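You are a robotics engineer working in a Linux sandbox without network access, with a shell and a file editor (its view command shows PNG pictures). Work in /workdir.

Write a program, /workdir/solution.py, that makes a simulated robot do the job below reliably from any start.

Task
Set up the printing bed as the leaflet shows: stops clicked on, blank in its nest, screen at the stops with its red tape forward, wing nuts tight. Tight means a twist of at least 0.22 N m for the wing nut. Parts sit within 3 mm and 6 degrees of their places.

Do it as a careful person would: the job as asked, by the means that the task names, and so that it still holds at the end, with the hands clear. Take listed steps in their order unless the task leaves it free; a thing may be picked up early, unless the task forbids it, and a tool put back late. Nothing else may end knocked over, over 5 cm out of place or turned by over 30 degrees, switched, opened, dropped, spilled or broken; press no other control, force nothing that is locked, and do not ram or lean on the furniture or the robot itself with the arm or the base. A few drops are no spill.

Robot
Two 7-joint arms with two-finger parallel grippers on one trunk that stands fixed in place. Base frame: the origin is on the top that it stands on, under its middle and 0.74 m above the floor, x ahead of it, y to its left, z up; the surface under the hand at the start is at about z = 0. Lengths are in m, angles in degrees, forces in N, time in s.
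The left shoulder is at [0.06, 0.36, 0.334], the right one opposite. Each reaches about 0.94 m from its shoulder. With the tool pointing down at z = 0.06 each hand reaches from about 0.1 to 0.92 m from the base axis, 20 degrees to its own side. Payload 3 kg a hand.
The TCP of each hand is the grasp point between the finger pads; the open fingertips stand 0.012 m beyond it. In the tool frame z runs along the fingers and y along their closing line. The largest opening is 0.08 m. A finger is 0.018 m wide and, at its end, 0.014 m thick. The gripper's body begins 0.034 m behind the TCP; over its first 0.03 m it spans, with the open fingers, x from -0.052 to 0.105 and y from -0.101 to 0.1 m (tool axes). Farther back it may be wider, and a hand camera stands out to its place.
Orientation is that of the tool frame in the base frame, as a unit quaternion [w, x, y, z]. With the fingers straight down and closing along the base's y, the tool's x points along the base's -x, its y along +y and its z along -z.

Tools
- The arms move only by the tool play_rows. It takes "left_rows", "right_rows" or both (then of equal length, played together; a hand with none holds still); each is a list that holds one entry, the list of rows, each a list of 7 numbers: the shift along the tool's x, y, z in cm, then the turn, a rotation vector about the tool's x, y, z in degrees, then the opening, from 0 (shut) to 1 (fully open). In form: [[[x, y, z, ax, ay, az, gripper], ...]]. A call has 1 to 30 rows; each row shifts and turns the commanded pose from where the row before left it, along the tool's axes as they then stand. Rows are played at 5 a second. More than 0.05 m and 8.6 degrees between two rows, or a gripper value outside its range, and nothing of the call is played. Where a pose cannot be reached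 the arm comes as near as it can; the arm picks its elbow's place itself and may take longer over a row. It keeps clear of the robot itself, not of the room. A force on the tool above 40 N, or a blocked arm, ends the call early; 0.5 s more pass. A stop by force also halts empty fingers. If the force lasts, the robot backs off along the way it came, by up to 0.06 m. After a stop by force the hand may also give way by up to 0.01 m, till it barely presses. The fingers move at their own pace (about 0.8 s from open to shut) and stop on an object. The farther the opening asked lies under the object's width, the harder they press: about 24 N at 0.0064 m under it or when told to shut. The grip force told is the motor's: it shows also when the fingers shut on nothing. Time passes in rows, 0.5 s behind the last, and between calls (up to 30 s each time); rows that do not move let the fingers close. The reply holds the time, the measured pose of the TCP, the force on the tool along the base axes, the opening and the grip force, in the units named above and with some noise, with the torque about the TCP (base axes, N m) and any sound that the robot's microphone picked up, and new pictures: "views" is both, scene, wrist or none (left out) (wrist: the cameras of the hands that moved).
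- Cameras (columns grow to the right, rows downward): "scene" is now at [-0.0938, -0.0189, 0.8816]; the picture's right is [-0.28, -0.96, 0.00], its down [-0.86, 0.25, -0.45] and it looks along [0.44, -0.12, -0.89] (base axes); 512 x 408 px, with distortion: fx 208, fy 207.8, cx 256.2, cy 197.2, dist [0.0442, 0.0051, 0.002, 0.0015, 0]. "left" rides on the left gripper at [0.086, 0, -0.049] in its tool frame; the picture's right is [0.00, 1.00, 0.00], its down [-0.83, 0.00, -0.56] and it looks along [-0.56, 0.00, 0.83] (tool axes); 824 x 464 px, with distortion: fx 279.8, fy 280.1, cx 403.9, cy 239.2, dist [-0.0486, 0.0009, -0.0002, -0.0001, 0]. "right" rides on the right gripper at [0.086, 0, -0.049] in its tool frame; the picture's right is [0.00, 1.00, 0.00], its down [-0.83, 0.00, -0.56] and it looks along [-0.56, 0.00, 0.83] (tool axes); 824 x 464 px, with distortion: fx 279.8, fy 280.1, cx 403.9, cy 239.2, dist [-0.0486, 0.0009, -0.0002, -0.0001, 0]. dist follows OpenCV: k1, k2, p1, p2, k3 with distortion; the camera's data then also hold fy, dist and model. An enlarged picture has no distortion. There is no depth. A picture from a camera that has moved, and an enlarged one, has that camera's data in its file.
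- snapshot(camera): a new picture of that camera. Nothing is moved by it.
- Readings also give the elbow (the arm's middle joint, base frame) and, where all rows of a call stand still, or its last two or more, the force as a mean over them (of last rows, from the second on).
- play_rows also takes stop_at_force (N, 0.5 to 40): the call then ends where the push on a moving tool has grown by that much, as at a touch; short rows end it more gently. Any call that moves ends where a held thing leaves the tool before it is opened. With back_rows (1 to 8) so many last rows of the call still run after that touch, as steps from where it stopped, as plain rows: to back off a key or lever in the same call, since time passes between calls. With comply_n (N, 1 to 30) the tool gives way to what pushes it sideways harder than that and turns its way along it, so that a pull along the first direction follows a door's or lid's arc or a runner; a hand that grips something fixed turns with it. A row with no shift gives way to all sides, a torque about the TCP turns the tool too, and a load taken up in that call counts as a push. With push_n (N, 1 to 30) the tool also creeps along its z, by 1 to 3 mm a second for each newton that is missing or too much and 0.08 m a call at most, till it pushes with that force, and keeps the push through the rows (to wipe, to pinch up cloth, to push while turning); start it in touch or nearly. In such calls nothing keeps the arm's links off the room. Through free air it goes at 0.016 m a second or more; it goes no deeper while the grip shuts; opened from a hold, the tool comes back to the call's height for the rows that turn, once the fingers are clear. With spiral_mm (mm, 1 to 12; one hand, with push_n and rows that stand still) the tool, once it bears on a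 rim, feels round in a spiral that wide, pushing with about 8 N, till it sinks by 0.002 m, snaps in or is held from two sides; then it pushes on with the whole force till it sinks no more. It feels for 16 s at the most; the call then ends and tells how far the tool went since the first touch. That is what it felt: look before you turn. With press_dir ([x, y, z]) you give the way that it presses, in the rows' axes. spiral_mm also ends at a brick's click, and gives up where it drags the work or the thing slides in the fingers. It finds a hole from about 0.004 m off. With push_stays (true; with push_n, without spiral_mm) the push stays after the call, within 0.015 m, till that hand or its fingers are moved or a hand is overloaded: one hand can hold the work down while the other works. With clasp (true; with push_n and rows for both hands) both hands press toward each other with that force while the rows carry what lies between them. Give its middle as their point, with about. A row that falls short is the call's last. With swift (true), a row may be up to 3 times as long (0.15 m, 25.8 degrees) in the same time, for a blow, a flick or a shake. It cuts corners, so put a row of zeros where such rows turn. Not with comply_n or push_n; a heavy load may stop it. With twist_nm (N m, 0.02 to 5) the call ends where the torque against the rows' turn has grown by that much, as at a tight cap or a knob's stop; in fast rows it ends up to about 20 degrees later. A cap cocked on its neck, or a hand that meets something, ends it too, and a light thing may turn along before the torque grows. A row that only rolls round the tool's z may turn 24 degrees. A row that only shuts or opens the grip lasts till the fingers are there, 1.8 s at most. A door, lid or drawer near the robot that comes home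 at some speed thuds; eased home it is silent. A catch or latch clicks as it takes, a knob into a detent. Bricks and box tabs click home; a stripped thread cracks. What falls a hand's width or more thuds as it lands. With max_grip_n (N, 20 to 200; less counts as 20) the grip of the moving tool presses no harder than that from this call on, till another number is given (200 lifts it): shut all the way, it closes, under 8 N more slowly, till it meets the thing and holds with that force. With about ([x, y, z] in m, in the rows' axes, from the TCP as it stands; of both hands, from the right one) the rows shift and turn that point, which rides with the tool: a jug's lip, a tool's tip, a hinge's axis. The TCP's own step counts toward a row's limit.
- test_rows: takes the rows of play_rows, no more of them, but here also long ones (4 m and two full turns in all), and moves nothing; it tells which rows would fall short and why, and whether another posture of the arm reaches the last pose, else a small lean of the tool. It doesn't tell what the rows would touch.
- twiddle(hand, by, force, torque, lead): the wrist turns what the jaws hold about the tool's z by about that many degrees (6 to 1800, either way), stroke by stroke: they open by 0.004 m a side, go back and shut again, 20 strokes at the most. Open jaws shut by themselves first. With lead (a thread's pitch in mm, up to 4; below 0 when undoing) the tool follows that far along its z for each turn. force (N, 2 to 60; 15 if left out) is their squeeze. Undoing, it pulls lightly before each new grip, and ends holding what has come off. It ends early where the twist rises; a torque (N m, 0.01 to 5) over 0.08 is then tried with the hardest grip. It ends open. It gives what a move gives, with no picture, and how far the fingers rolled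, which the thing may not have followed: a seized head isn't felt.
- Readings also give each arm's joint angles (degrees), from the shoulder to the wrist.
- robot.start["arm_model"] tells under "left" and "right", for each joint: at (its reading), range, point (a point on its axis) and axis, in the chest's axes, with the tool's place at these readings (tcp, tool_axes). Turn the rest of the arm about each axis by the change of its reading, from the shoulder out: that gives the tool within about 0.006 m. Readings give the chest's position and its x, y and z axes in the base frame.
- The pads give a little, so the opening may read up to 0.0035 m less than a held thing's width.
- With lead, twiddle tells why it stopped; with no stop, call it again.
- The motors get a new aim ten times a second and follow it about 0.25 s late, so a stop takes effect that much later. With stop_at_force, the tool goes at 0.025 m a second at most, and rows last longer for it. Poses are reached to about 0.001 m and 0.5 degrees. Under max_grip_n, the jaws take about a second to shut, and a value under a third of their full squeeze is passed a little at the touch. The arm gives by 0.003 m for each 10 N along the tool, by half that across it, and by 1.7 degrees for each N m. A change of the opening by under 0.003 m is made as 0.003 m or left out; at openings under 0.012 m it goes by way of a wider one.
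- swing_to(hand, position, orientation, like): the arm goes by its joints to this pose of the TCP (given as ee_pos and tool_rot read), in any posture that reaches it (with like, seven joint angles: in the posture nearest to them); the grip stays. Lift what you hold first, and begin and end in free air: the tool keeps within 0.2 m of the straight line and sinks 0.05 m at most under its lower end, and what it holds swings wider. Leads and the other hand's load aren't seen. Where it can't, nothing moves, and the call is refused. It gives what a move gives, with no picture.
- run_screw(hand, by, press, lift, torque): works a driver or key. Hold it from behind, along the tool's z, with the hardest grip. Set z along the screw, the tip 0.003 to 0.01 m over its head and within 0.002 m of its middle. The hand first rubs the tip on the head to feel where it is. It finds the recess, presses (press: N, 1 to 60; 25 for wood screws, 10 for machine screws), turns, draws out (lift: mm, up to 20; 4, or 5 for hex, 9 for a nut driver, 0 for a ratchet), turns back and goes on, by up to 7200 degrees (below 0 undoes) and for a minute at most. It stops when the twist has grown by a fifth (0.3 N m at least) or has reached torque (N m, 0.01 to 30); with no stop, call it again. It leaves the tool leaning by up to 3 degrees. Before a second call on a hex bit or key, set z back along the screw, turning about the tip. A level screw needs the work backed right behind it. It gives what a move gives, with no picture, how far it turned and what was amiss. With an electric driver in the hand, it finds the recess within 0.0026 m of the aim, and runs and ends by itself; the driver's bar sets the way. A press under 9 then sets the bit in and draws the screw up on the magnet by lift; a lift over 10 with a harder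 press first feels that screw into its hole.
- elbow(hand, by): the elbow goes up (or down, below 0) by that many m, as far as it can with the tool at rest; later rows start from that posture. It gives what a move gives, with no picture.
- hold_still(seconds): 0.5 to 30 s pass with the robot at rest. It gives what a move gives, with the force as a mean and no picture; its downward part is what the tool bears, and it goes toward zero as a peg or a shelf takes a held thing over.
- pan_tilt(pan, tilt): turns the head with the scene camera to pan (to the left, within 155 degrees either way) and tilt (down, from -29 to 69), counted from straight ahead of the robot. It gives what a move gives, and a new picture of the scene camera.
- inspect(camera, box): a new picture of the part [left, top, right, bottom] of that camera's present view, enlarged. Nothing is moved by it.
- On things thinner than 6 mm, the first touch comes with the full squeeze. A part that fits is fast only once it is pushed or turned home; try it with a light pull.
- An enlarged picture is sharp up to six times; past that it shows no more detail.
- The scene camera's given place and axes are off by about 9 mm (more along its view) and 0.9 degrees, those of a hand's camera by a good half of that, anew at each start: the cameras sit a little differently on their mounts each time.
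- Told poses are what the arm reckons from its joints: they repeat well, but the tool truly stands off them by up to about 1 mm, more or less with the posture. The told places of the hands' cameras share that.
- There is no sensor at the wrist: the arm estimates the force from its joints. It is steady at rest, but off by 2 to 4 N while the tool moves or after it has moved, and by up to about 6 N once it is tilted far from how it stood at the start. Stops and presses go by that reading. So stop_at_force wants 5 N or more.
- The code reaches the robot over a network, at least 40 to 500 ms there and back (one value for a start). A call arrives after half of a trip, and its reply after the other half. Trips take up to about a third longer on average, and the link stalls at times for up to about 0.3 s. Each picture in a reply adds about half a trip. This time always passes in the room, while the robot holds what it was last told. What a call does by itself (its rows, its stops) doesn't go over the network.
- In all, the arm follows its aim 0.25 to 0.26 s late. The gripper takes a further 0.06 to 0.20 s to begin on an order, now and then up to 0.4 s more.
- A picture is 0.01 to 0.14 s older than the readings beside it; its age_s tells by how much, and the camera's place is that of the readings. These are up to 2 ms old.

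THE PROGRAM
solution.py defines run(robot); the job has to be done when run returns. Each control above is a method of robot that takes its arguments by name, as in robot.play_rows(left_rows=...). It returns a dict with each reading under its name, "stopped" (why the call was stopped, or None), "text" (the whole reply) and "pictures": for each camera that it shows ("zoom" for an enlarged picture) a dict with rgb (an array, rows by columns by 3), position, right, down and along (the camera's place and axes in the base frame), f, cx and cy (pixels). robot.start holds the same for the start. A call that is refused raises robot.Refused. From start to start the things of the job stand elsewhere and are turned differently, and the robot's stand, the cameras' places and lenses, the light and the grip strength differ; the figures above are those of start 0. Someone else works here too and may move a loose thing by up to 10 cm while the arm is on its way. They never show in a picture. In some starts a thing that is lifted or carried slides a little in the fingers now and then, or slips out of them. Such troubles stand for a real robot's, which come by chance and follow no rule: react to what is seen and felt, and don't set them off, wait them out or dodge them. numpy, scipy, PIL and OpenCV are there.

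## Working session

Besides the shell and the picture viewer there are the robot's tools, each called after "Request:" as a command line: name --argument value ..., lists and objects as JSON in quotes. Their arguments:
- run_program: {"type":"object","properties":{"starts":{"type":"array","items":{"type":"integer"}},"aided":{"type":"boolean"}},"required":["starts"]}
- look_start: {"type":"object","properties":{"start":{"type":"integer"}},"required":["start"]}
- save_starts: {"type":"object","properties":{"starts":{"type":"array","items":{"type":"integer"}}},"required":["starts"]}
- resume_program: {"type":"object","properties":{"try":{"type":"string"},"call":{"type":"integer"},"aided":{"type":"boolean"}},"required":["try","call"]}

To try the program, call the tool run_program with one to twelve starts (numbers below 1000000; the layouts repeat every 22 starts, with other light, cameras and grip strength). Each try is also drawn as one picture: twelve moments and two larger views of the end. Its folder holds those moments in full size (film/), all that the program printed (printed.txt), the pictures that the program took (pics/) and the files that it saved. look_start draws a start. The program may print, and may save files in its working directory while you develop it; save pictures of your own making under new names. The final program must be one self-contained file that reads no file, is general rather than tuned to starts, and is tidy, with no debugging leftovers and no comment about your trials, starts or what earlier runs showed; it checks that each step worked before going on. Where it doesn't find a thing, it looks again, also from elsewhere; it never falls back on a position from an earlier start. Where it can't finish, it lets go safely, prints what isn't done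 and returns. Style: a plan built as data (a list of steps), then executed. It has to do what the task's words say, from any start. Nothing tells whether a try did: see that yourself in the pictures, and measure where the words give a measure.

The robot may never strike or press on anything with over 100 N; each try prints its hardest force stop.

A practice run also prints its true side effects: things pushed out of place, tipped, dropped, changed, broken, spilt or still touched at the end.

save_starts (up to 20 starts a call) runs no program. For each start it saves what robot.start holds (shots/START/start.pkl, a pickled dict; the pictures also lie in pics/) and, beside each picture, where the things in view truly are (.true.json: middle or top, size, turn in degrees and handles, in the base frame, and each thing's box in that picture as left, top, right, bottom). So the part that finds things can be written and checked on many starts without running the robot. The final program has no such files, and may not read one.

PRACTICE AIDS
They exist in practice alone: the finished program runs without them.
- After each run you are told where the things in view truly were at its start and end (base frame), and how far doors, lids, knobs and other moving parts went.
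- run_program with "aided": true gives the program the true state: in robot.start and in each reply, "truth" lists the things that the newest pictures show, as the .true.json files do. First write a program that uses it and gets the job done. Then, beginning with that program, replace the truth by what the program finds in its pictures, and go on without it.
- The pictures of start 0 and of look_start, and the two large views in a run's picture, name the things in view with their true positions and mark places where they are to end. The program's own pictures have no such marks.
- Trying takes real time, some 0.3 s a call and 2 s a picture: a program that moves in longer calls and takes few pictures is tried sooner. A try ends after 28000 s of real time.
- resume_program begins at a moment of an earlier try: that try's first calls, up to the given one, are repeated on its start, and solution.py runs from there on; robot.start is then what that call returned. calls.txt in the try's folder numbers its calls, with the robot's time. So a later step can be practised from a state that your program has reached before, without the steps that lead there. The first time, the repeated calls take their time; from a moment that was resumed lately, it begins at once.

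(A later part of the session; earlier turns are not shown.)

```bash
cd /workdir; cat src/10_geometry.py src/20_parts.py src/25_kinds.py src/27_steps.py
```

```text
import functools
import itertools
import operator
from typing import NamedTuple

import cv2
import numpy as np
from scipy import ndimage
from scipy.spatial import ConvexHull
from scipy.spatial.transform import Rotation

MM = 0.001
X, Y, Z = np.eye(3)


# ---------------------------------------------------------------- poses and solids

def shift(x=0.0, y=0.0, z=0.0):
    pose = np.eye(4)
    pose[:3, 3] = x, y, z
    return pose


def turn(axis, degrees):
    pose = np.eye(4)
    pose[:3, :3] = Rotation.from_rotvec(np.radians(degrees) * np.asarray(axis)).as_matrix()
    return pose


def nudge(step):
    """The pose made of a shift (m) and a rotation vector (rad)."""
    pose = shift(*step[:3])
    pose[:3, :3] = Rotation.from_rotvec(step[3:]).as_matrix()
    return pose


def step_of(pose):
    return np.r_[pose[:3, 3], Rotation.from_matrix(pose[:3, :3]).as_rotvec()]


def inverse(pose):
    return np.linalg.inv(pose)


def moved(pose, points):
    return np.asarray(points, float) @ pose[:3, :3].T + pose[:3, 3]


def flat(x, y, yaw, z=0.0):
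    return shift(x, y, z) @ turn(Z, yaw)


def yaw_of(pose):
    return float(np.degrees(np.arctan2(-pose[0, 1], pose[1, 1])))


def apart(a, b):
    """Distance (m) and angle (degrees) between two poses."""
    step = step_of(inverse(a) @ b)
    return np.linalg.norm(step[:3]), np.degrees(np.linalg.norm(step[3:]))


def angle_between(a, b):
    return float(np.degrees(np.arccos(np.clip(np.dot(a, b), -1, 1))))


def tool_at(point, yaw, pitch=0.0):
    """Fingers down; a positive pitch leans the hand so that its camera rises."""
    return flat(point[0], point[1], yaw, point[2]) @ turn(Y, 180 + pitch)


def raised(pose, height):
    return shift(z=height) @ pose


class Solid:
    """A convex body, given by its corners in mm. Of a plain one only the outline shows."""

    def __init__(self, corners, plain=False):
        points = np.asarray(corners, float) * MM
        hull = ConvexHull(points)
        self.corners = points[hull.vertices]
        self.planes = np.unique(hull.equations.round(7), axis=0)
        edges = []
        for face, (triangle, others) in enumerate(zip(hull.simplices, hull.neighbors)):
            for k, other in enumerate(others):
                first, second = hull.equations[face, :3], hull.equations[other, :3]
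                if face < other and first @ second < 0.9999:
                    edges.append([*points[np.delete(triangle, k)], first, second])
        self.edges = np.array(edges)
        self.creases = ((self.edges[:, 2] * self.edges[:, 3]).sum(1) < 0.8) & (not plain)

    def hides(self, points, eye):
        start = points @ self.planes[:, :3].T + self.planes[:, 3] + 0.03 * MM
        rate = (eye - points) @ self.planes[:, :3].T
        cut = -start / np.where(np.abs(rate) < 1e-12, 1e-12, rate)
        enter = np.where(rate <= -1e-12, cut, 0).max(1)
        leave = np.where(rate > -1e-12, cut, 1).min(1)
        return np.maximum(enter, 0) < np.minimum(leave, 1)


def box(x0, x1, y0, y1, z0, z1, plain=False):
    return Solid(list(itertools.product((x0, x1), (y0, y1), (z0, z1))), plain)


def circle(x, y, z, radius, sides=32):
    a = np.arange(sides) * 2 * np.pi / sides
    return np.c_[x + radius * np.cos(a), y + radius * np.sin(a), np.full(sides, z)]


def post(x, y, radius, z0, z1, chamfer=0.0):
    rings = [(z0, radius), (z1 - chamfer, radius), (z1, radius - chamfer)]
    return Solid(np.vstack([circle(x, y, z, r) for z, r in rings]), plain=chamfer > 0)


def oblong(x0, x1, y0, y1, z):
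    return [(x0, y0, z), (x1, y0, z), (x1, y1, z), (x0, y1, z)]


def rim(corners, normal):
    """Edges of a closed line (mm) that is drawn on a face with this normal."""
    points = np.asarray(corners, float) * MM
    normals = np.tile(np.asarray(normal, float), (len(points), 1))
    return np.stack([points, np.roll(points, 1, 0), normals, normals], 1)


class Shape:
    """Convex solids and lines on their faces."""

    def __init__(self, solids, rims=()):
        self.solids, self.rims = list(solids), list(rims)
        self.corners = np.vstack([s.corners for s in solids])
        self.edges = np.concatenate([s.edges for s in solids] + list(rims))
        self.drawn = np.concatenate([s.creases for s in solids] + [np.ones(len(r), bool) for r in rims])

    def joined(self, other, pose):
        """This shape with another one on it."""
        solids = [Solid(moved(pose, s.corners) / MM, not s.creases.any()) for s in other.solids]
        rims = [np.concatenate([moved(pose, r[:, :2]), r[:, 2:] @ pose[:3, :3].T], 1) for r in other.rims]
        return Shape(self.solids + solids, self.rims + rims)

    def marked(self, line):
        """This shape with nothing drawn but the given line."""
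        shape = Shape(self.solids, [line])
        shape.edges, shape.drawn = line, np.ones(len(line), bool)
        return shape

    def hides(self, points, eye):
        return np.any([s.hides(points, eye) for s in self.solids], 0)

    def outline(self, eye, spacing):
        """Points on the edges that show from the eye, and the edges' directions there."""
        start, end, first, second = self.edges.transpose(1, 0, 2)
        front = ((eye - start) * first).sum(1) > 0, ((eye - start) * second).sum(1) > 0
        seen = (front[0] != front[1]) | (front[0] & self.drawn)
        if not seen.any():
            return np.zeros((0, 3)), np.zeros((0, 3))
        start, along = start[seen], (end - start)[seen]
        length = np.linalg.norm(along, axis=1)
        ends = np.cumsum(length)
        marks = np.arange(spacing / 2, ends[-1], spacing)
        edge = np.searchsorted(ends, marks)
        share = 1 - (ends[edge] - marks) / length[edge]
        points = start[edge] + along[edge] * share[:, None]
        free = ~self.hides(points, eye)
        return points[free], (along / length[:, None])[edge][free]


# ---------------------------------------------------------------- the parts (mm)
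# The bed's frame: origin on the bench under the nest's middle, the rail toward +y.

PLATE, PADS, RAIL, PIN_TOP, STUD_TOP = 21.0, 27.8, 47.0, 35.0, 74.0
PINS = [(-104.6, 0.0), (-60.0, -74.6), (60.0, -74.6)]
STUDS = [(-60.0, 78.1), (60.0, 78.1)]
HEEL, BLOCK = 21.0, 12.0
SIDES = (-1, 1)

BED = Shape(
    [box(-138.9, 138.9, -92.4, 115.7, 0, PLATE, plain=True), box(-109.8, 109.8, 66, 110.7, PLATE, RAIL - 0.4)]
    + [box(a * 60.85, a * 63.8, -31.3, 31.3, PLATE, PLATE + 2.45, plain=True) for a in SIDES]
    + [box(a * 20.1, a * 60.85, b * 28.3, b * 31.3, PLATE, PLATE + 2.45, plain=True) for a in SIDES for b in SIDES]
    + [box(a * 79.2, a * 92.8, b * 49.2, b * 62.8, PLATE, PADS - 0.2, plain=True) for a in SIDES for b in SIDES]
    + [post(x, y, 3, PLATE, PIN_TOP - 0.5, chamfer=1) for x, y in PINS]
    + [post(x, y, 3, RAIL, STUD_TOP - 0.8, chamfer=1) for x, y in STUDS]
    + [post(x, y + HEEL, 3, RAIL, RAIL + 10.5, chamfer=1) for x, y in STUDS])

STOP = Shape([post(0, 0, 9, -10, 10)], [rim(circle(0, 0, 10 * a, 3.2), a * Z) for a in SIDES])

BLANK = Shape([box(-59.9, 59.9, -27.4, 27.4, -2.4, 2.4)])

WOOD = Shape([box(-50, 50, -22, 22, -BLOCK, 0)])
PATCH = Shape([box(-20, 20, -20, 20, 0, 22)])

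TAPE = rim(oblong(-25, 25, -64, -48, 10), Z)[::2]
SCREEN = Shape([box(-95, 95, a * 47, a * 65, -10, 10) for a in SIDES]
               + [box(a * 77, a * 95, -47, 47, -10, 10) for a in SIDES]
               + [box(-80, 80, -50, 50, -9.9, -9.2, plain=True)],
               [rim(oblong(-69, 69, -38.5, 38.5, -9.2), Z), TAPE])

HEEL_HOLE = rim(circle(0, HEEL, 5, 3.5), Z)
STRAP = Shape([Solid(np.vstack([circle(9 * a, 27 * b, 5 * c, 3, 16)
                                for a in SIDES for b in SIDES for c in SIDES]), plain=True)],
              [rim(circle(0, 0, 5, 3.5), Z), HEEL_HOLE])

# A wing nut's frame: origin in the middle of its seat, z up the bore, the wings along y.
WING = [(6.5, 2.1), (17.6, 8.4), (17.6, 17.8), (16.8, 19.7), (14.8, 20.6), (10.9, 20.6), (6.8, 11.6)]
NUT = Shape([post(0, 0, 7.5, 0, 12)]
            + [Solid([(1.9 * b, a * y, z) for y, z in WING for b in SIDES]) for a in SIDES],
            [rim(circle(0, 0, 12, 3.4), Z), rim(circle(0, 0, 0, 3.4), -Z)])


def hand_shape(opening):
    """Fingers, body, side box and camera in the tool frame, for an opening in m."""
    gap = opening / MM / 2
    fingers = [box(-9, 9, a * gap, a * (gap + 14), -9, 12) for a in SIDES]
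    knuckles = [box(-10, 10, a * (gap + 8), a * (gap + 25), -34, -9) for a in SIDES]
    return Shape(fingers + knuckles + [
        box(-20, 20, -101, 101, -60, -34), box(-28, 28, -104, 104, -110, -60),
        box(-52, -25, -22, 22, -85, -46), box(80, 106, -16, 16, -85, -50), box(25, 113, -16, 16, -105, -63)])


# ---------------------------------------------------------------- how the parts lie, look and are held

def at(x, y, z):
    return shift(x * MM, y * MM, z * MM)


class Grasp(NamedTuple):
    """The tool's pose over a resting part, the width held, the opening on the way there, the pitch to set it down at.

    Its use is to "fit" the part to the bed, to "right" it, or to "shunt" it to a better place.
    """
    tool: np.ndarray
    width: float
    gape: float
    use: str
    pitch: float
    cost: float


def pinches(x, y, tips, yaws, pitches, width, spare, use, flip=0, cost=0.0, back=0):
    """Grasps whose lowest finger corner stands `tips` mm high, over the point x, y or `back` mm short of it.

    The hand's pitch changes by `flip` between taking the part up and setting it down.
    """
    grasps = []
    for yaw, pitch in itertools.product(yaws, pitches):
        sine, cosine = np.sin(np.radians(pitch)), np.cos(np.radians(pitch))
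        ahead = (12 * sine - 9 * np.sign(pitch) * cosine) * min(1.0, abs(pitch) / 45) + back * np.sign(pitch)
        centre = np.array([ahead, 0, tips + 12 * cosine + 9 * abs(sine)]) * MM
        tool = at(x, y, 0) @ turn(Z, yaw) @ tool_at(centre, 0, pitch)
        grasps.append(Grasp(tool, width * MM, (width + spare) * MM, use, pitch + flip, cost + abs(pitch) / 30))
    return grasps


def resting(shape, pose):
    """The pose, shifted so that the shape stands on the level with its middle over the origin."""
    corners = moved(pose, shape.corners)
    low, high = corners.min(0), corners.max(0)
    return shift(*-(low + high)[:2] / 2, -low[2]) @ pose


class Lie(NamedTuple):
    """A way to rest: the part's pose on its support, the turn after which it looks the same, its grasps."""
    pose: np.ndarray
    period: float
    grasps: list


class Kind(NamedTuple):
    """`patch` is where its colour shows from above: half length, half width and height in mm."""
    name: str
    number: int
    shape: Shape
    colour: str
    patch: tuple
    lies: list
    mark: Shape = None


ROUND = range(0, 360, 30)

BEDS = Kind("bed", 1, BED, "plate", (139, 104, 21), [Lie(np.eye(4), 360, [])])

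STOPS = Kind("stop", 3, STOP, "orange", (9, 9, 12), [
    Lie(at(0, 0, 10), 0, pinches(0, 0, 7.5, ROUND, [0], 18, 20, "fit")
        + pinches(0, 0, 6, ROUND, [-20, 22], 18, 20, "fit", cost=0.5)
        + pinches(0, 0, 3, ROUND, [-29, 45], 18, 20, "shunt")
        + pinches(0, 0, 2, ROUND, [52], 18, 20, "shunt", cost=3, back=4)),
    Lie(at(0, 0, 9) @ turn(Y, 90), 180,
        pinches(0, 0, 1.5, (0, 180), [45], 18, 20, "right", flip=-73)
        + pinches(0, 0, 1.5, (0, 180), [-28], 18, 20, "right", flip=73)
        + pinches(0, 0, 2, (0, 90, 180, 270), [0, -29, 45], 19, 20, "shunt")
        + pinches(0, 0, 2, ROUND, [-29, 52], 26, 20, "shunt", cost=5, back=2))])

BLANKS = Kind("blank", 1, BLANK, "white", (60, 27.5, 5), [
    Lie(at(0, 0, 2.5), 180, pinches(0, 0, 1, (0, 180), [0], 55, 22, "fit")
        + pinches(0, 0, 0.5, (0, 180), [-15, 20], 55, 22, "fit", cost=2)
        + pinches(0, 0, 0.5, (0, 180), [-15, 20, 40], 55, 22, "shunt"))])

SCREENS = Kind("screen", 1, SCREEN, "blue", (69, 38.5, 1), [
    Lie(at(0, 0, 10), 180, pinches(0, -56, 3.5, (0, 180), (0, -15, 15, 30), 18, 22, "fit")
        + pinches(0, 56, 3.5, (0, 180), (0, 25), 18, 22, "shunt"))], SCREEN.marked(TAPE))

STRAPS = Kind("strap", 2, STRAP, "black", (12, 30, 8), [
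    Lie(at(0, 0, 5), 180, pinches(0, 0, 2, (90, 270), (0, -15, 15, 30), 24, 22, "fit")
        + pinches(0, 0, 1.5, (90, 270), [-29, 45], 24, 22, "shunt")
        + pinches(0, 0, 2, (0, 180), (0, -29, 45), 60, 18, "shunt")),
    Lie(at(0, 0, 12) @ turn(Y, 90), 180,
        pinches(0, 0, 4, (0, 180), [40], 60, 18, "right", flip=-68)
        + pinches(0, 0, 4, (0, 180), [-25], 60, 18, "right", flip=68)
        + pinches(0, 0, 8, (90, 270), (0, -29, 45), 10, 20, "shunt")
        + pinches(0, 0, 4, (0, 180), [0], 60, 18, "shunt"))], STRAP.marked(HEEL_HOLE))

NUT_SHUNTS = (pinches(2.5, 0, 1.5, (0, 180), (0, -15, 15, -29, 30, 45), 36, 20, "shunt")
              + pinches(-2, 0, 2, (90, 270), (0, -29, 20, 45), 20, 22, "shunt", cost=2)
              + pinches(0, 0, 2, ROUND, (-29, 52), 36, 20, "shunt", cost=5)
              + pinches(0, 0, 2, ROUND, [52], 36, 20, "shunt", cost=6, back=4))
NUT_FLIPS = (pinches(2.5, 0, 1.5, [0], [45], 36, 20, "right", flip=-72)
             + pinches(2.5, 0, 1.5, [0], [38], 36, 20, "right", flip=-65)
             + pinches(2.5, 0, 1.5, [180], [-27], 36, 20, "right", flip=70, cost=0.5))

NUTS = Kind("wing nut", 2, NUT, "metal", (12, 12, 9), [
    Lie(np.eye(4), 180, pinches(0, 0, 3.5, (90, 270), [0], 15, 22, "fit")
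        + pinches(0, 0, 6, (0, 180), (0, -29, 45), 36, 20, "shunt")
        + pinches(0, 0, 2, (90, 270), [-29, 45], 15, 22, "shunt")),
    *(Lie(resting(NUT, turn(Y, 90) @ turn(Z, roll)), 360, NUT_FLIPS + NUT_SHUNTS) for roll in (0, -16, 16)),
    Lie(resting(NUT, turn(Y, 122)), 360,
        pinches(3.5, 0, 1.5, [0], (10, 25, 45), 36, 20, "right", flip=-38)
        + pinches(3.5, 0, 1.5, [180], (-25, -10, 5), 36, 20, "right", flip=38) + NUT_SHUNTS),
    Lie(resting(NUT, turn(Y, 180)), 180,
        pinches(0, 0, 1.5, (0, 180), [45], 36, 20, "right", flip=-73)
        + pinches(0, 0, 1.5, (0, 180), [-28], 36, 20, "right", flip=73) + NUT_SHUNTS)])

PARTS = (SCREENS, BLANKS, STRAPS, STOPS, NUTS)


class Thing:
    """A part that rests somewhere; `frame` stands under it, and is level unless the part leans on something."""

    def __init__(self, kind, lie, frame, quality=0.0):
        self.kind, self.lie, self.frame, self.quality = kind, lie, frame, quality
        self.pose = frame @ lie.pose
        self.corners = moved(self.pose, kind.shape.corners)
        self.base = flat(*frame[:2, 3], yaw_of(frame), self.corners[:, 2].min())

    def grasps(self):
        """Its lie's grasps; where it leans, also the same ones with a hand that does not lean along."""
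        grasps = list(self.lie.grasps)
        if angle_between(self.frame[:3, 2], Z) > 4:
            upright = np.eye(4)
            upright[:3, :3] = self.frame[:3, :3].T @ self.base[:3, :3]
            for grasp in self.lie.grasps:
                pivot = shift(*moved(grasp.tool, 6 * MM * Z))
                tool = pivot @ upright @ inverse(pivot) @ grasp.tool
                use = "shunt" if grasp.use == "fit" else grasp.use
                grasps.append(grasp._replace(tool=tool, use=use, cost=grasp.cost + 1))
        return grasps


# ---------------------------------------------------------------- the plan

class Step(NamedTuple):
    """A part and its seat on the bed.

    `way_in` leads from where the part is lined up down into the seat, in mm from the seat.
    It counts as in when it has come within `slack` mm; the jaws then open to `release` mm.
    `turns` are the turns about its axis that leave it as good, and `finish` is what ends the step.
    """
    name: str
    kind: Kind
    seat: np.ndarray
    way_in: list
    slack: float
    release: float
    turns: tuple = (0,)
    finish: str = "confirm"


ONTO_PIN = [(0, 0, 18), (0, 0, 15.5), (0, 0, 2.5)]
INTO_NEST = [(0, 0, 8), (0, 0, 4), (0, 0, -0.5)]
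UP_TO_STOPS = [(1.5, -2, 24), (1.5, -2, 16), (1.5, 0.7, 15.5), (1.5, 0.7, 8), (0.8, 0.2, 1), (0, 0, -1)]
OVER_STUD = [(0, 0, 32), (0, 0, 28), (0, 0, -0.5)]
ONTO_THREAD = [(0, 0, 22), (0, 0, 18), (0, 0, 7)]

PLAN = [
    Step("side stop", STOPS, at(*PINS[0], PLATE + 10), ONTO_PIN, 8, 34, ROUND, "click"),
    Step("first front stop", STOPS, at(*PINS[1], PLATE + 10), ONTO_PIN, 8, 34, ROUND, "click"),
    Step("second front stop", STOPS, at(*PINS[2], PLATE + 10), ONTO_PIN, 8, 34, ROUND, "click"),
    Step("blank", BLANKS, at(0, 0, PLATE + 2.5), INTO_NEST, 1.7, 68, (0, 180)),
    Step("screen", SCREENS, at(0, 0, PADS + 10), UP_TO_STOPS, 2.5, 34),
    Step("first strap", STRAPS, at(*STUDS[0], RAIL + 5.5), OVER_STUD, 4, 40),
    Step("second strap", STRAPS, at(*STUDS[1], RAIL + 5.5), OVER_STUD, 4, 40),
    Step("first wing nut", NUTS, at(*STUDS[0], RAIL + 10.7), ONTO_THREAD, 10.5, 48, ROUND, "screw_down"),
    Step("second wing nut", NUTS, at(*STUDS[1], RAIL + 10.7), ONTO_THREAD, 10.5, 48, ROUND, "screw_down"),
]
```

```bash
cd /workdir; cat src/30_view.py src/35_fit.py src/36_find.py
```

```text
# ---------------------------------------------------------------- pictures and edge fitting

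def told_pose(picture):
    u, _, v = np.linalg.svd(np.c_[picture["right"], picture["down"], picture["along"]])
    pose = shift(*picture["position"])
    pose[:3, :3] = u @ v
    return pose


class View:
    """A picture with its camera. `fix` is the camera's true seat in its told frame."""

    def __init__(self, picture, fix=np.eye(4), blockers=()):
        self.rgb = cv2.GaussianBlur(np.asarray(picture["rgb"], np.float32), (0, 0), 0.8)
        self.size = np.array(self.rgb.shape[1::-1])
        self.told, self.fix = told_pose(picture), fix
        self.focal = np.array([picture["f"], picture.get("fy", picture["f"])])
        self.centre = np.array([picture["cx"], picture["cy"]]) - 0.5
        self.bend = np.asarray(picture.get("dist", np.zeros(5)), float)
        self.blockers = list(blockers)

    @property
    def pose(self):
        return self.told @ self.fix

    def pixels(self, local):
        """Pixels of points in the camera's frame; far off for what it cannot see."""
        depth = np.maximum(local[..., 2], 1e-6)
        x, y = local[..., 0] / depth, local[..., 1] / depth
        r2 = np.minimum(x * x + y * y, 5.0)
        k1, k2, p1, p2, k3 = self.bend
        gain = 1 + r2 * (k1 + r2 * (k2 + r2 * k3))
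        bent = np.stack([x * gain + 2 * p1 * x * y + p2 * (r2 + 2 * x * x),
                         y * gain + 2 * p2 * x * y + p1 * (r2 + 2 * y * y)], -1)
        return np.where(r2[..., None] < 5.0, bent * self.focal + self.centre, -1e4)

    def project(self, points):
        return self.pixels(moved(inverse(self.pose), points))

    def inside(self, pixels, margin=2):
        return ((pixels >= margin) & (pixels <= self.size - 1 - margin)).all(-1)

    def blocked(self, points, bodies):
        hidden = np.zeros(len(points), bool)
        for shape, pose in bodies:
            back = inverse(pose)
            hidden |= shape.hides(moved(back, points), moved(back, self.pose[:3, 3]))
        return hidden

    def colours(self, pixels):
        grid = pixels.reshape(len(pixels), -1, 2).astype(np.float32)
        taken = cv2.remap(self.rgb, grid, None, cv2.INTER_LINEAR, borderMode=cv2.BORDER_REPLICATE)
        return taken.reshape(*pixels.shape[:-1], 3)

    def scale(self, point):
        """Pixels per metre at this point."""
        return self.focal[0] / max(moved(inverse(self.pose), point)[2], 0.03)


class Edges:
    """Where a shape's edges should show in a view, and where they do show."""

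    STEP = 0.5

    def __init__(self, view, shape, pose, reach, others=()):
        self.view = view
        scale = view.scale(pose[:3, 3])
        self.grain = max(1.0, scale * 0.2 * MM)
        reach = float(np.clip(reach * scale, 2.0, 40.0))
        points, along = shape.outline(moved(inverse(pose), view.pose[:3, 3]), 4 / scale)
        pixels = view.project(moved(pose, points))
        keep = view.inside(pixels, reach + 2)
        keep[keep] = ~view.blocked(moved(pose, points[keep]), view.blockers)
        self.possible = keep.sum()
        keep[keep] = ~view.blocked(moved(pose, points[keep]), others)
        self.points, pixels = points[keep], pixels[keep]
        tangent = view.project(moved(pose, self.points + along[keep] * 1e-4)) - pixels
        tangent /= np.linalg.norm(tangent, axis=1, keepdims=True) + 1e-12
        self.normal = tangent[:, ::-1] * [1, -1]
        self.found, self.strength, self.off = pixels, np.zeros(len(pixels)), np.zeros(len(pixels))
        if len(pixels):
            self.search(pixels, tangent, reach)

    def search(self, pixels, tangent, reach):
        span = np.arange(-reach - 1.5, reach + 1.51, self.STEP)
        line = pixels[:, None] + span[:, None] * self.normal[:, None]
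        profile = sum(self.view.colours(line + k * tangent[:, None]) for k in (-1.5, 0, 1.5)) / 3
        slope = np.linalg.norm(profile[:, 4:] - profile[:, :-4], axis=2)
        level = profile.mean((1, 2))[:, None] + 30
        slope, span = slope / level, span[2:-2]
        peak = (slope[:, 1:-1] >= slope[:, :-2]) & (slope[:, 1:-1] >= slope[:, 2:])
        merit = peak * np.sqrt(slope[:, 1:-1]) * np.exp(-0.5 * (span[1:-1] / (0.7 * reach)) ** 2)
        best, row = merit.argmax(1) + 1, np.arange(len(pixels))
        before, top, after = slope[row, best - 1], slope[row, best], slope[row, best + 1]
        fine = np.clip(0.5 * (before - after) / (before - 2 * top + after - 1e-9), -0.5, 0.5)
        self.off = span[best] + fine * self.STEP
        self.found = pixels + self.off[:, None] * self.normal
        self.strength = np.clip((top - 0.04) / 0.16, 0, 1) * (merit.max(1) > 0)

    def misses(self, pose, fix=None):
        camera = self.view.pose if fix is None else self.view.told @ fix
        pixels = self.view.pixels(moved(inverse(camera) @ pose, self.points))
        return ((pixels - self.found) * self.normal).sum(1)


def robust_step(misses, strength, start, spread, width):
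    """Least squares that ignores outliers and keeps each unknown within about its spread."""
    free = np.flatnonzero(spread > 0)
    values = start.copy()
    base = misses(values)
    probes = np.eye(len(values))[free] * 1e-5
    slopes = np.stack([(misses(values + p) - base) / 1e-5 for p in probes], 1)
    step = np.zeros(len(free))
    for loosen in (3, 2, 1, 1, 1):
        weight = strength / (1 + ((base + slopes @ step) / (width * loosen)) ** 2) ** 2 / 4
        normal = slopes.T @ (slopes * weight[:, None]) + np.diag(spread[free] ** -2.0)
        step = -np.linalg.solve(normal, slopes.T @ (weight * base) + start[free] / spread[free] ** 2)
    values[free] += step
    return values


ON_BENCH = np.array([0.02, 0.02, 0, 0, 0, 0.5])


class Fit:
    """A shape's pose, drawn to the edges in some views. It may move about `frame` by `spread`.

    `quality` tells how well its edges show, and `bared` the share of them that the others leave in sight.
    """

    def __init__(self, views, shape, pose, spread=ON_BENCH, reaches=(5, 3, 1.5, 0.8), frame=None, others=()):
        frame = shift(*pose[:3, 3]) if frame is None else frame
        within, values = inverse(frame) @ pose, np.zeros(6)
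        self.pose, self.quality, self.bared = pose, 0.0, 0.0
        for reach in reaches:
            edges = [Edges(view, shape, self.pose, reach * MM, others) for view in views]
            strength = np.concatenate([e.strength for e in edges])
            if len(strength) < 8:
                return

            def misses(step):
                return np.concatenate([e.misses(frame @ nudge(step) @ within) / e.grain for e in edges])

            values = robust_step(misses, strength, values, spread, max(0.8, 0.6 * reach))
            self.pose = frame @ nudge(values) @ within
        self.bared = len(strength) / sum(e.possible for e in edges)
        self.quality = float(np.mean(strength * np.exp(-0.5 * (misses(values) / 0.8) ** 2)))


def calibrate(views, bed, doubt):
    """The bed's pose and the camera's true seat that together explain views from several sides."""
    spread = np.r_[doubt, doubt, 0.0003, 0.002, 0.002, 5 * doubt, [0.005] * 3, [0.012] * 3]
    values = np.zeros(12)
    for reach in (8, 6, 4, 2.5, 1.5, 1, 1):
        edges = [Edges(view, BED, bed @ nudge(values[:6]), reach * MM) for view in views]

        def misses(step):
            return np.concatenate([e.misses(bed @ nudge(step[:6]), nudge(step[6:])) for e in edges])

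        strength = np.concatenate([e.strength for e in edges])
        values = robust_step(misses, strength, values, spread, max(0.7, 0.6 * reach))
        for view in views:
            view.fix = nudge(values[6:])
    quality = float(np.mean(strength * np.exp(-0.5 * (misses(values) / 0.8) ** 2)))
    return bed @ nudge(values[:6]), nudge(values[6:]), quality


# ---------------------------------------------------------------- finding things by their colour

CELL = 2 * MM
QUALITY = operator.attrgetter("quality")
SURE, CERTAIN = 0.4, 0.55


def ramp(values, low, high):
    return np.clip((values - low) / (high - low), 0, 1)


def tones(rgb):
    """Warmth, greenness and lightness, as logarithms."""
    red, green, blue = np.moveaxis(np.log(rgb + 8), -1, 0)
    return np.stack([(red - blue) / 2, green - (red + blue) / 2, green], -1)


def bench_tone(view):
    pixels = tones(view.rgb[::4, ::4]).reshape(-1, 3)
    warmth = np.percentile(pixels[:, 0], 80)
    return np.median(pixels[np.abs(pixels[:, 0] - warmth) < 0.09], 0)


def evidence(colour, tone):
    """How well tones, taken against the bench's, suit a colour."""
    warm, green, light = np.moveaxis(tone, -1, 0)
    grey = ramp(warm, -0.1, -0.2) * ramp(warm, -0.54, -0.44)
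    return {
        "plate": lambda: grey * ramp(green, 0.015, 0.045) * ramp(light, -0.6, -0.3),
        "blue": lambda: ramp(warm, -0.42, -0.54),
        "white": lambda: grey * ramp(light, 0.25, 0.5) * ramp(green, 0.07, 0.04),
        "black": lambda: grey * ramp(light, 0.1, -0.15) * ramp(green, 0.06, 0.03),
        "orange": lambda: ramp(warm, 0.05, 0.13) * ramp(green, -0.25, -0.15),
        "metal": lambda: ramp(warm, -0.06, -0.16) * ramp(warm, -0.5, -0.42) * ramp(np.abs(green), 0.06, 0.035),
        "bench": lambda: ramp(np.abs(warm), 0.11, 0.07) * ramp(np.abs(green), 0.07, 0.045),
    }[colour]()


def ground(area, cell, z):
    """A level grid of points (x by y by 3) over the area x0, x1, y0, y1."""
    x, y = np.meshgrid(np.arange(*area[:2], cell), np.arange(*area[2:], cell), indexing="ij")
    return np.stack([x, y, np.full_like(x, z)], -1)


def covered(view, bodies, margin):
    """The part of the picture that these bodies take up."""
    mask = np.zeros(view.rgb.shape[:2], np.uint8)
    for shape, pose in bodies:
        for solid in shape.solids:
            pixels = view.project(moved(pose, solid.corners))
            pixels = pixels[(np.abs(pixels) < 5000).all(1)]
            if len(pixels) > 2:
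                cv2.fillConvexPoly(mask, cv2.convexHull(pixels.round().astype(np.int32)), 1)
    return cv2.dilate(mask, np.ones((2 * margin + 1,) * 2, np.uint8))


def from_above(view, points, known):
    """The tones at the points, taken against the bench's, and which points show beside the known bodies."""
    pixels = view.project(points)
    shown = view.inside(pixels)
    column, row = np.where(shown[..., None], pixels, 0).round().astype(int).transpose(2, 0, 1)
    shown &= covered(view, [*view.blockers, *known], 4)[row, column] == 0
    return tones(view.colours(pixels)) - bench_tone(view), shown


def stencil(kind, yaw):
    """Weights over the kind's patch of colour and over a band round it."""
    length, width = np.array(kind.patch[:2]) * MM
    reach = np.ceil((np.hypot(length, width) + 20 * MM) / CELL) * CELL
    points = moved(turn(Z, -yaw), ground((-reach, reach + CELL / 2) * 2, CELL, 0))
    x, y = points[..., 0], points[..., 1]
    beyond = np.hypot(x, y) - length if length == width else np.maximum(np.abs(x) - length, np.abs(y) - width)
    inner, outer = beyond < 0, (beyond > 9 * MM) & (beyond < 18 * MM)
    if kind is BEDS:
        rail = (np.abs(x) < 105 * MM) & (np.abs(y - 76 * MM) < 18 * MM)
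        inner, outer = inner & ~rail & ((np.abs(x) > 105 * MM) | (y < 40 * MM)), outer | rail
    return np.float32(inner / inner.sum()), np.float32(outer / outer.sum())


def sightings(view, kind, area, least, known=()):
    """Places in the area, best first, where the view shows a patch like this kind's: score, point, yaw."""
    points = ground(area, CELL, kind.patch[2] * MM)
    tone, shown = from_above(view, points, known)
    shade = np.float32(evidence(kind.colour, tone) * shown)
    stray = np.float32(shade + 0.35 * (1 - ramp(tone[..., 0], -0.15, -0.08) * shown))
    step = 360 if kind.patch[0] == kind.patch[1] else 7.5 if kind.patch[0] > 50 else 15
    yaws = np.arange(0, kind.lies[0].period or 360, step)
    scores = np.array([cv2.filter2D(shade, -1, inner) - cv2.filter2D(stray, -1, outer)
                       for inner, outer in (stencil(kind, yaw) for yaw in yaws)])
    best, found = ndimage.gaussian_filter(scores.max(0), 0.7), []
    while best.max() > least and len(found) < 8:
        place = np.unravel_index(best.argmax(), best.shape)
        found.append((best[place], points[place], yaws[scores[:, place[0], place[1]].argmax()]))
        best[np.linalg.norm(points - points[place], axis=2) < (min(kind.patch[:2]) + 12) * MM] = -1
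    return found


def settle(views, thing, reaches, others=()):
    """The thing, drawn to its edges while it stays on its support."""
    spread = np.array([0.02, 0.02, 0, 0, 0, 0.5 if thing.lie.period else 0])
    fit = Fit(views, thing.kind.shape, thing.pose, spread, reaches, thing.base, others)
    return Thing(thing.kind, thing.lie, fit.pose @ inverse(thing.lie.pose), fit.quality * min(1, fit.bared / 0.7))


def leaning(view, thing, tilt, reaches, others):
    """The thing, tilted and drawn to its edges, with its lowest corner kept on the support."""
    shape, middle = thing.kind.shape, shift(*thing.corners.mean(0)) @ turn(Z, yaw_of(thing.frame))
    spread = np.array([0.02, 0.02, 0.005, 0.3, 0.3, 0.5])
    pose = Fit([view], shape, middle @ tilt @ inverse(middle) @ thing.pose, spread, reaches, middle, others).pose
    corners = moved(pose, shape.corners)
    low = corners[corners[:, 2].argmin()]
    sight = low - view.pose[:3, 3]
    pose = shift(*sight * (thing.base[2, 3] - low[2]) / sight[2]) @ pose
    return settle([view], Thing(thing.kind, thing.lie, pose @ inverse(thing.lie.pose)), (1.5, 0.8), others)


def oriented(views, thing, others=()):
    """Of a thing and its half-turned twin, the one whose mark shows."""
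    if thing.kind.mark is None:
        return thing
    twins = [thing, Thing(thing.kind, thing.lie, thing.frame @ turn(Z, 180), thing.quality)]
    return max(twins, key=lambda twin: Fit(views, thing.kind.mark, twin.pose, np.full(6, 1e-4), (0.6,), None, others).quality)


def recognise(view, kind, frames, others=()):
    """The best way in which a thing of this kind, resting at about one of the frames, explains the view."""
    guesses = []
    for frame, lie in itertools.product(frames, kind.lies):
        yaws = range(0, lie.period or 1, 30) if kind.patch[0] == kind.patch[1] else [0]
        guesses += [Thing(kind, lie, frame @ turn(Z, yaw)) for yaw in yaws]
    size = max(kind.patch[:2]) / 10
    rough, fine = (4 + size, 3 + size / 2, 2.5), (3, 2, 1.2, 0.8)
    guesses = sorted((settle([view], guess, rough, others) for guess in guesses), key=QUALITY)[-4:]
    guesses = [settle([view], guess, fine, others) for guess in guesses]
    best = max(guesses, key=QUALITY)
    if best.quality < CERTAIN:
        tilts = [turn(axis, degrees) for axis in (X, Y) for degrees in (-28, -12, 12, 28)]
        rival = max((leaning(view, guess, tilt, rough + fine, others) for guess in guesses for tilt in tilts), key=QUALITY)
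        best = rival if rival.quality > best.quality + 0.08 else best
    return oriented([view], best, others)


class Land:
    """The bench as the views show it: its walls, and a bound on the height of whatever else stands on it."""

    AREA, CELL = (-0.2, 1.1, -1.2, 1.4), 0.01

    def __init__(self, views, known):
        points = ground(self.AREA, self.CELL, 0)
        bare = seen = np.zeros(points.shape[:2], bool)
        for view in views:
            tone, shown = from_above(view, points, known)
            bare, seen = bare | shown & (evidence("bench", tone) > 0.3), seen | shown
        square = np.ones((3, 3), bool)
        bare = ndimage.binary_opening(ndimage.binary_closing(bare), square)
        labels, _ = ndimage.label(bare | ~seen & ndimage.binary_fill_holes(seen))
        bare &= labels == np.bincount(labels[bare]).argmax()
        x, y = points[bare].T[:2] / MM
        (right, left), front = np.percentile(y, [0.1, 99.9]), x.max()
        self.walls = Shape([box(-300, 1500, left, left + 500, 0, 1500), box(-300, 1500, right - 500, right, 0, 1500),
                            box(front, front + 500, -1500, 1500, 0, 1500)])
        taken = ndimage.binary_opening(seen & ~bare & (points[..., 0] > 0.25), square)
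        broad = ndimage.binary_opening(taken, np.ones((12, 12), bool))
        sloping = np.minimum(1.45 * self.CELL * np.cumsum(broad, 0), 0.28) * broad
        height = np.maximum(0.03 * (taken & ~ndimage.binary_dilation(broad, square, 2)), sloping)
        levels = np.arange(0, 0.46, self.CELL)
        self.field = self.CELL * (ndimage.distance_transform_edt(levels >= height[..., None]) - 0.7)

    def gaps(self, points):
        cells = (points - [*self.AREA[::2], 0]) / self.CELL
        return ndimage.map_coordinates(self.field, np.moveaxis(cells, -1, 0), order=1, mode="nearest")
```

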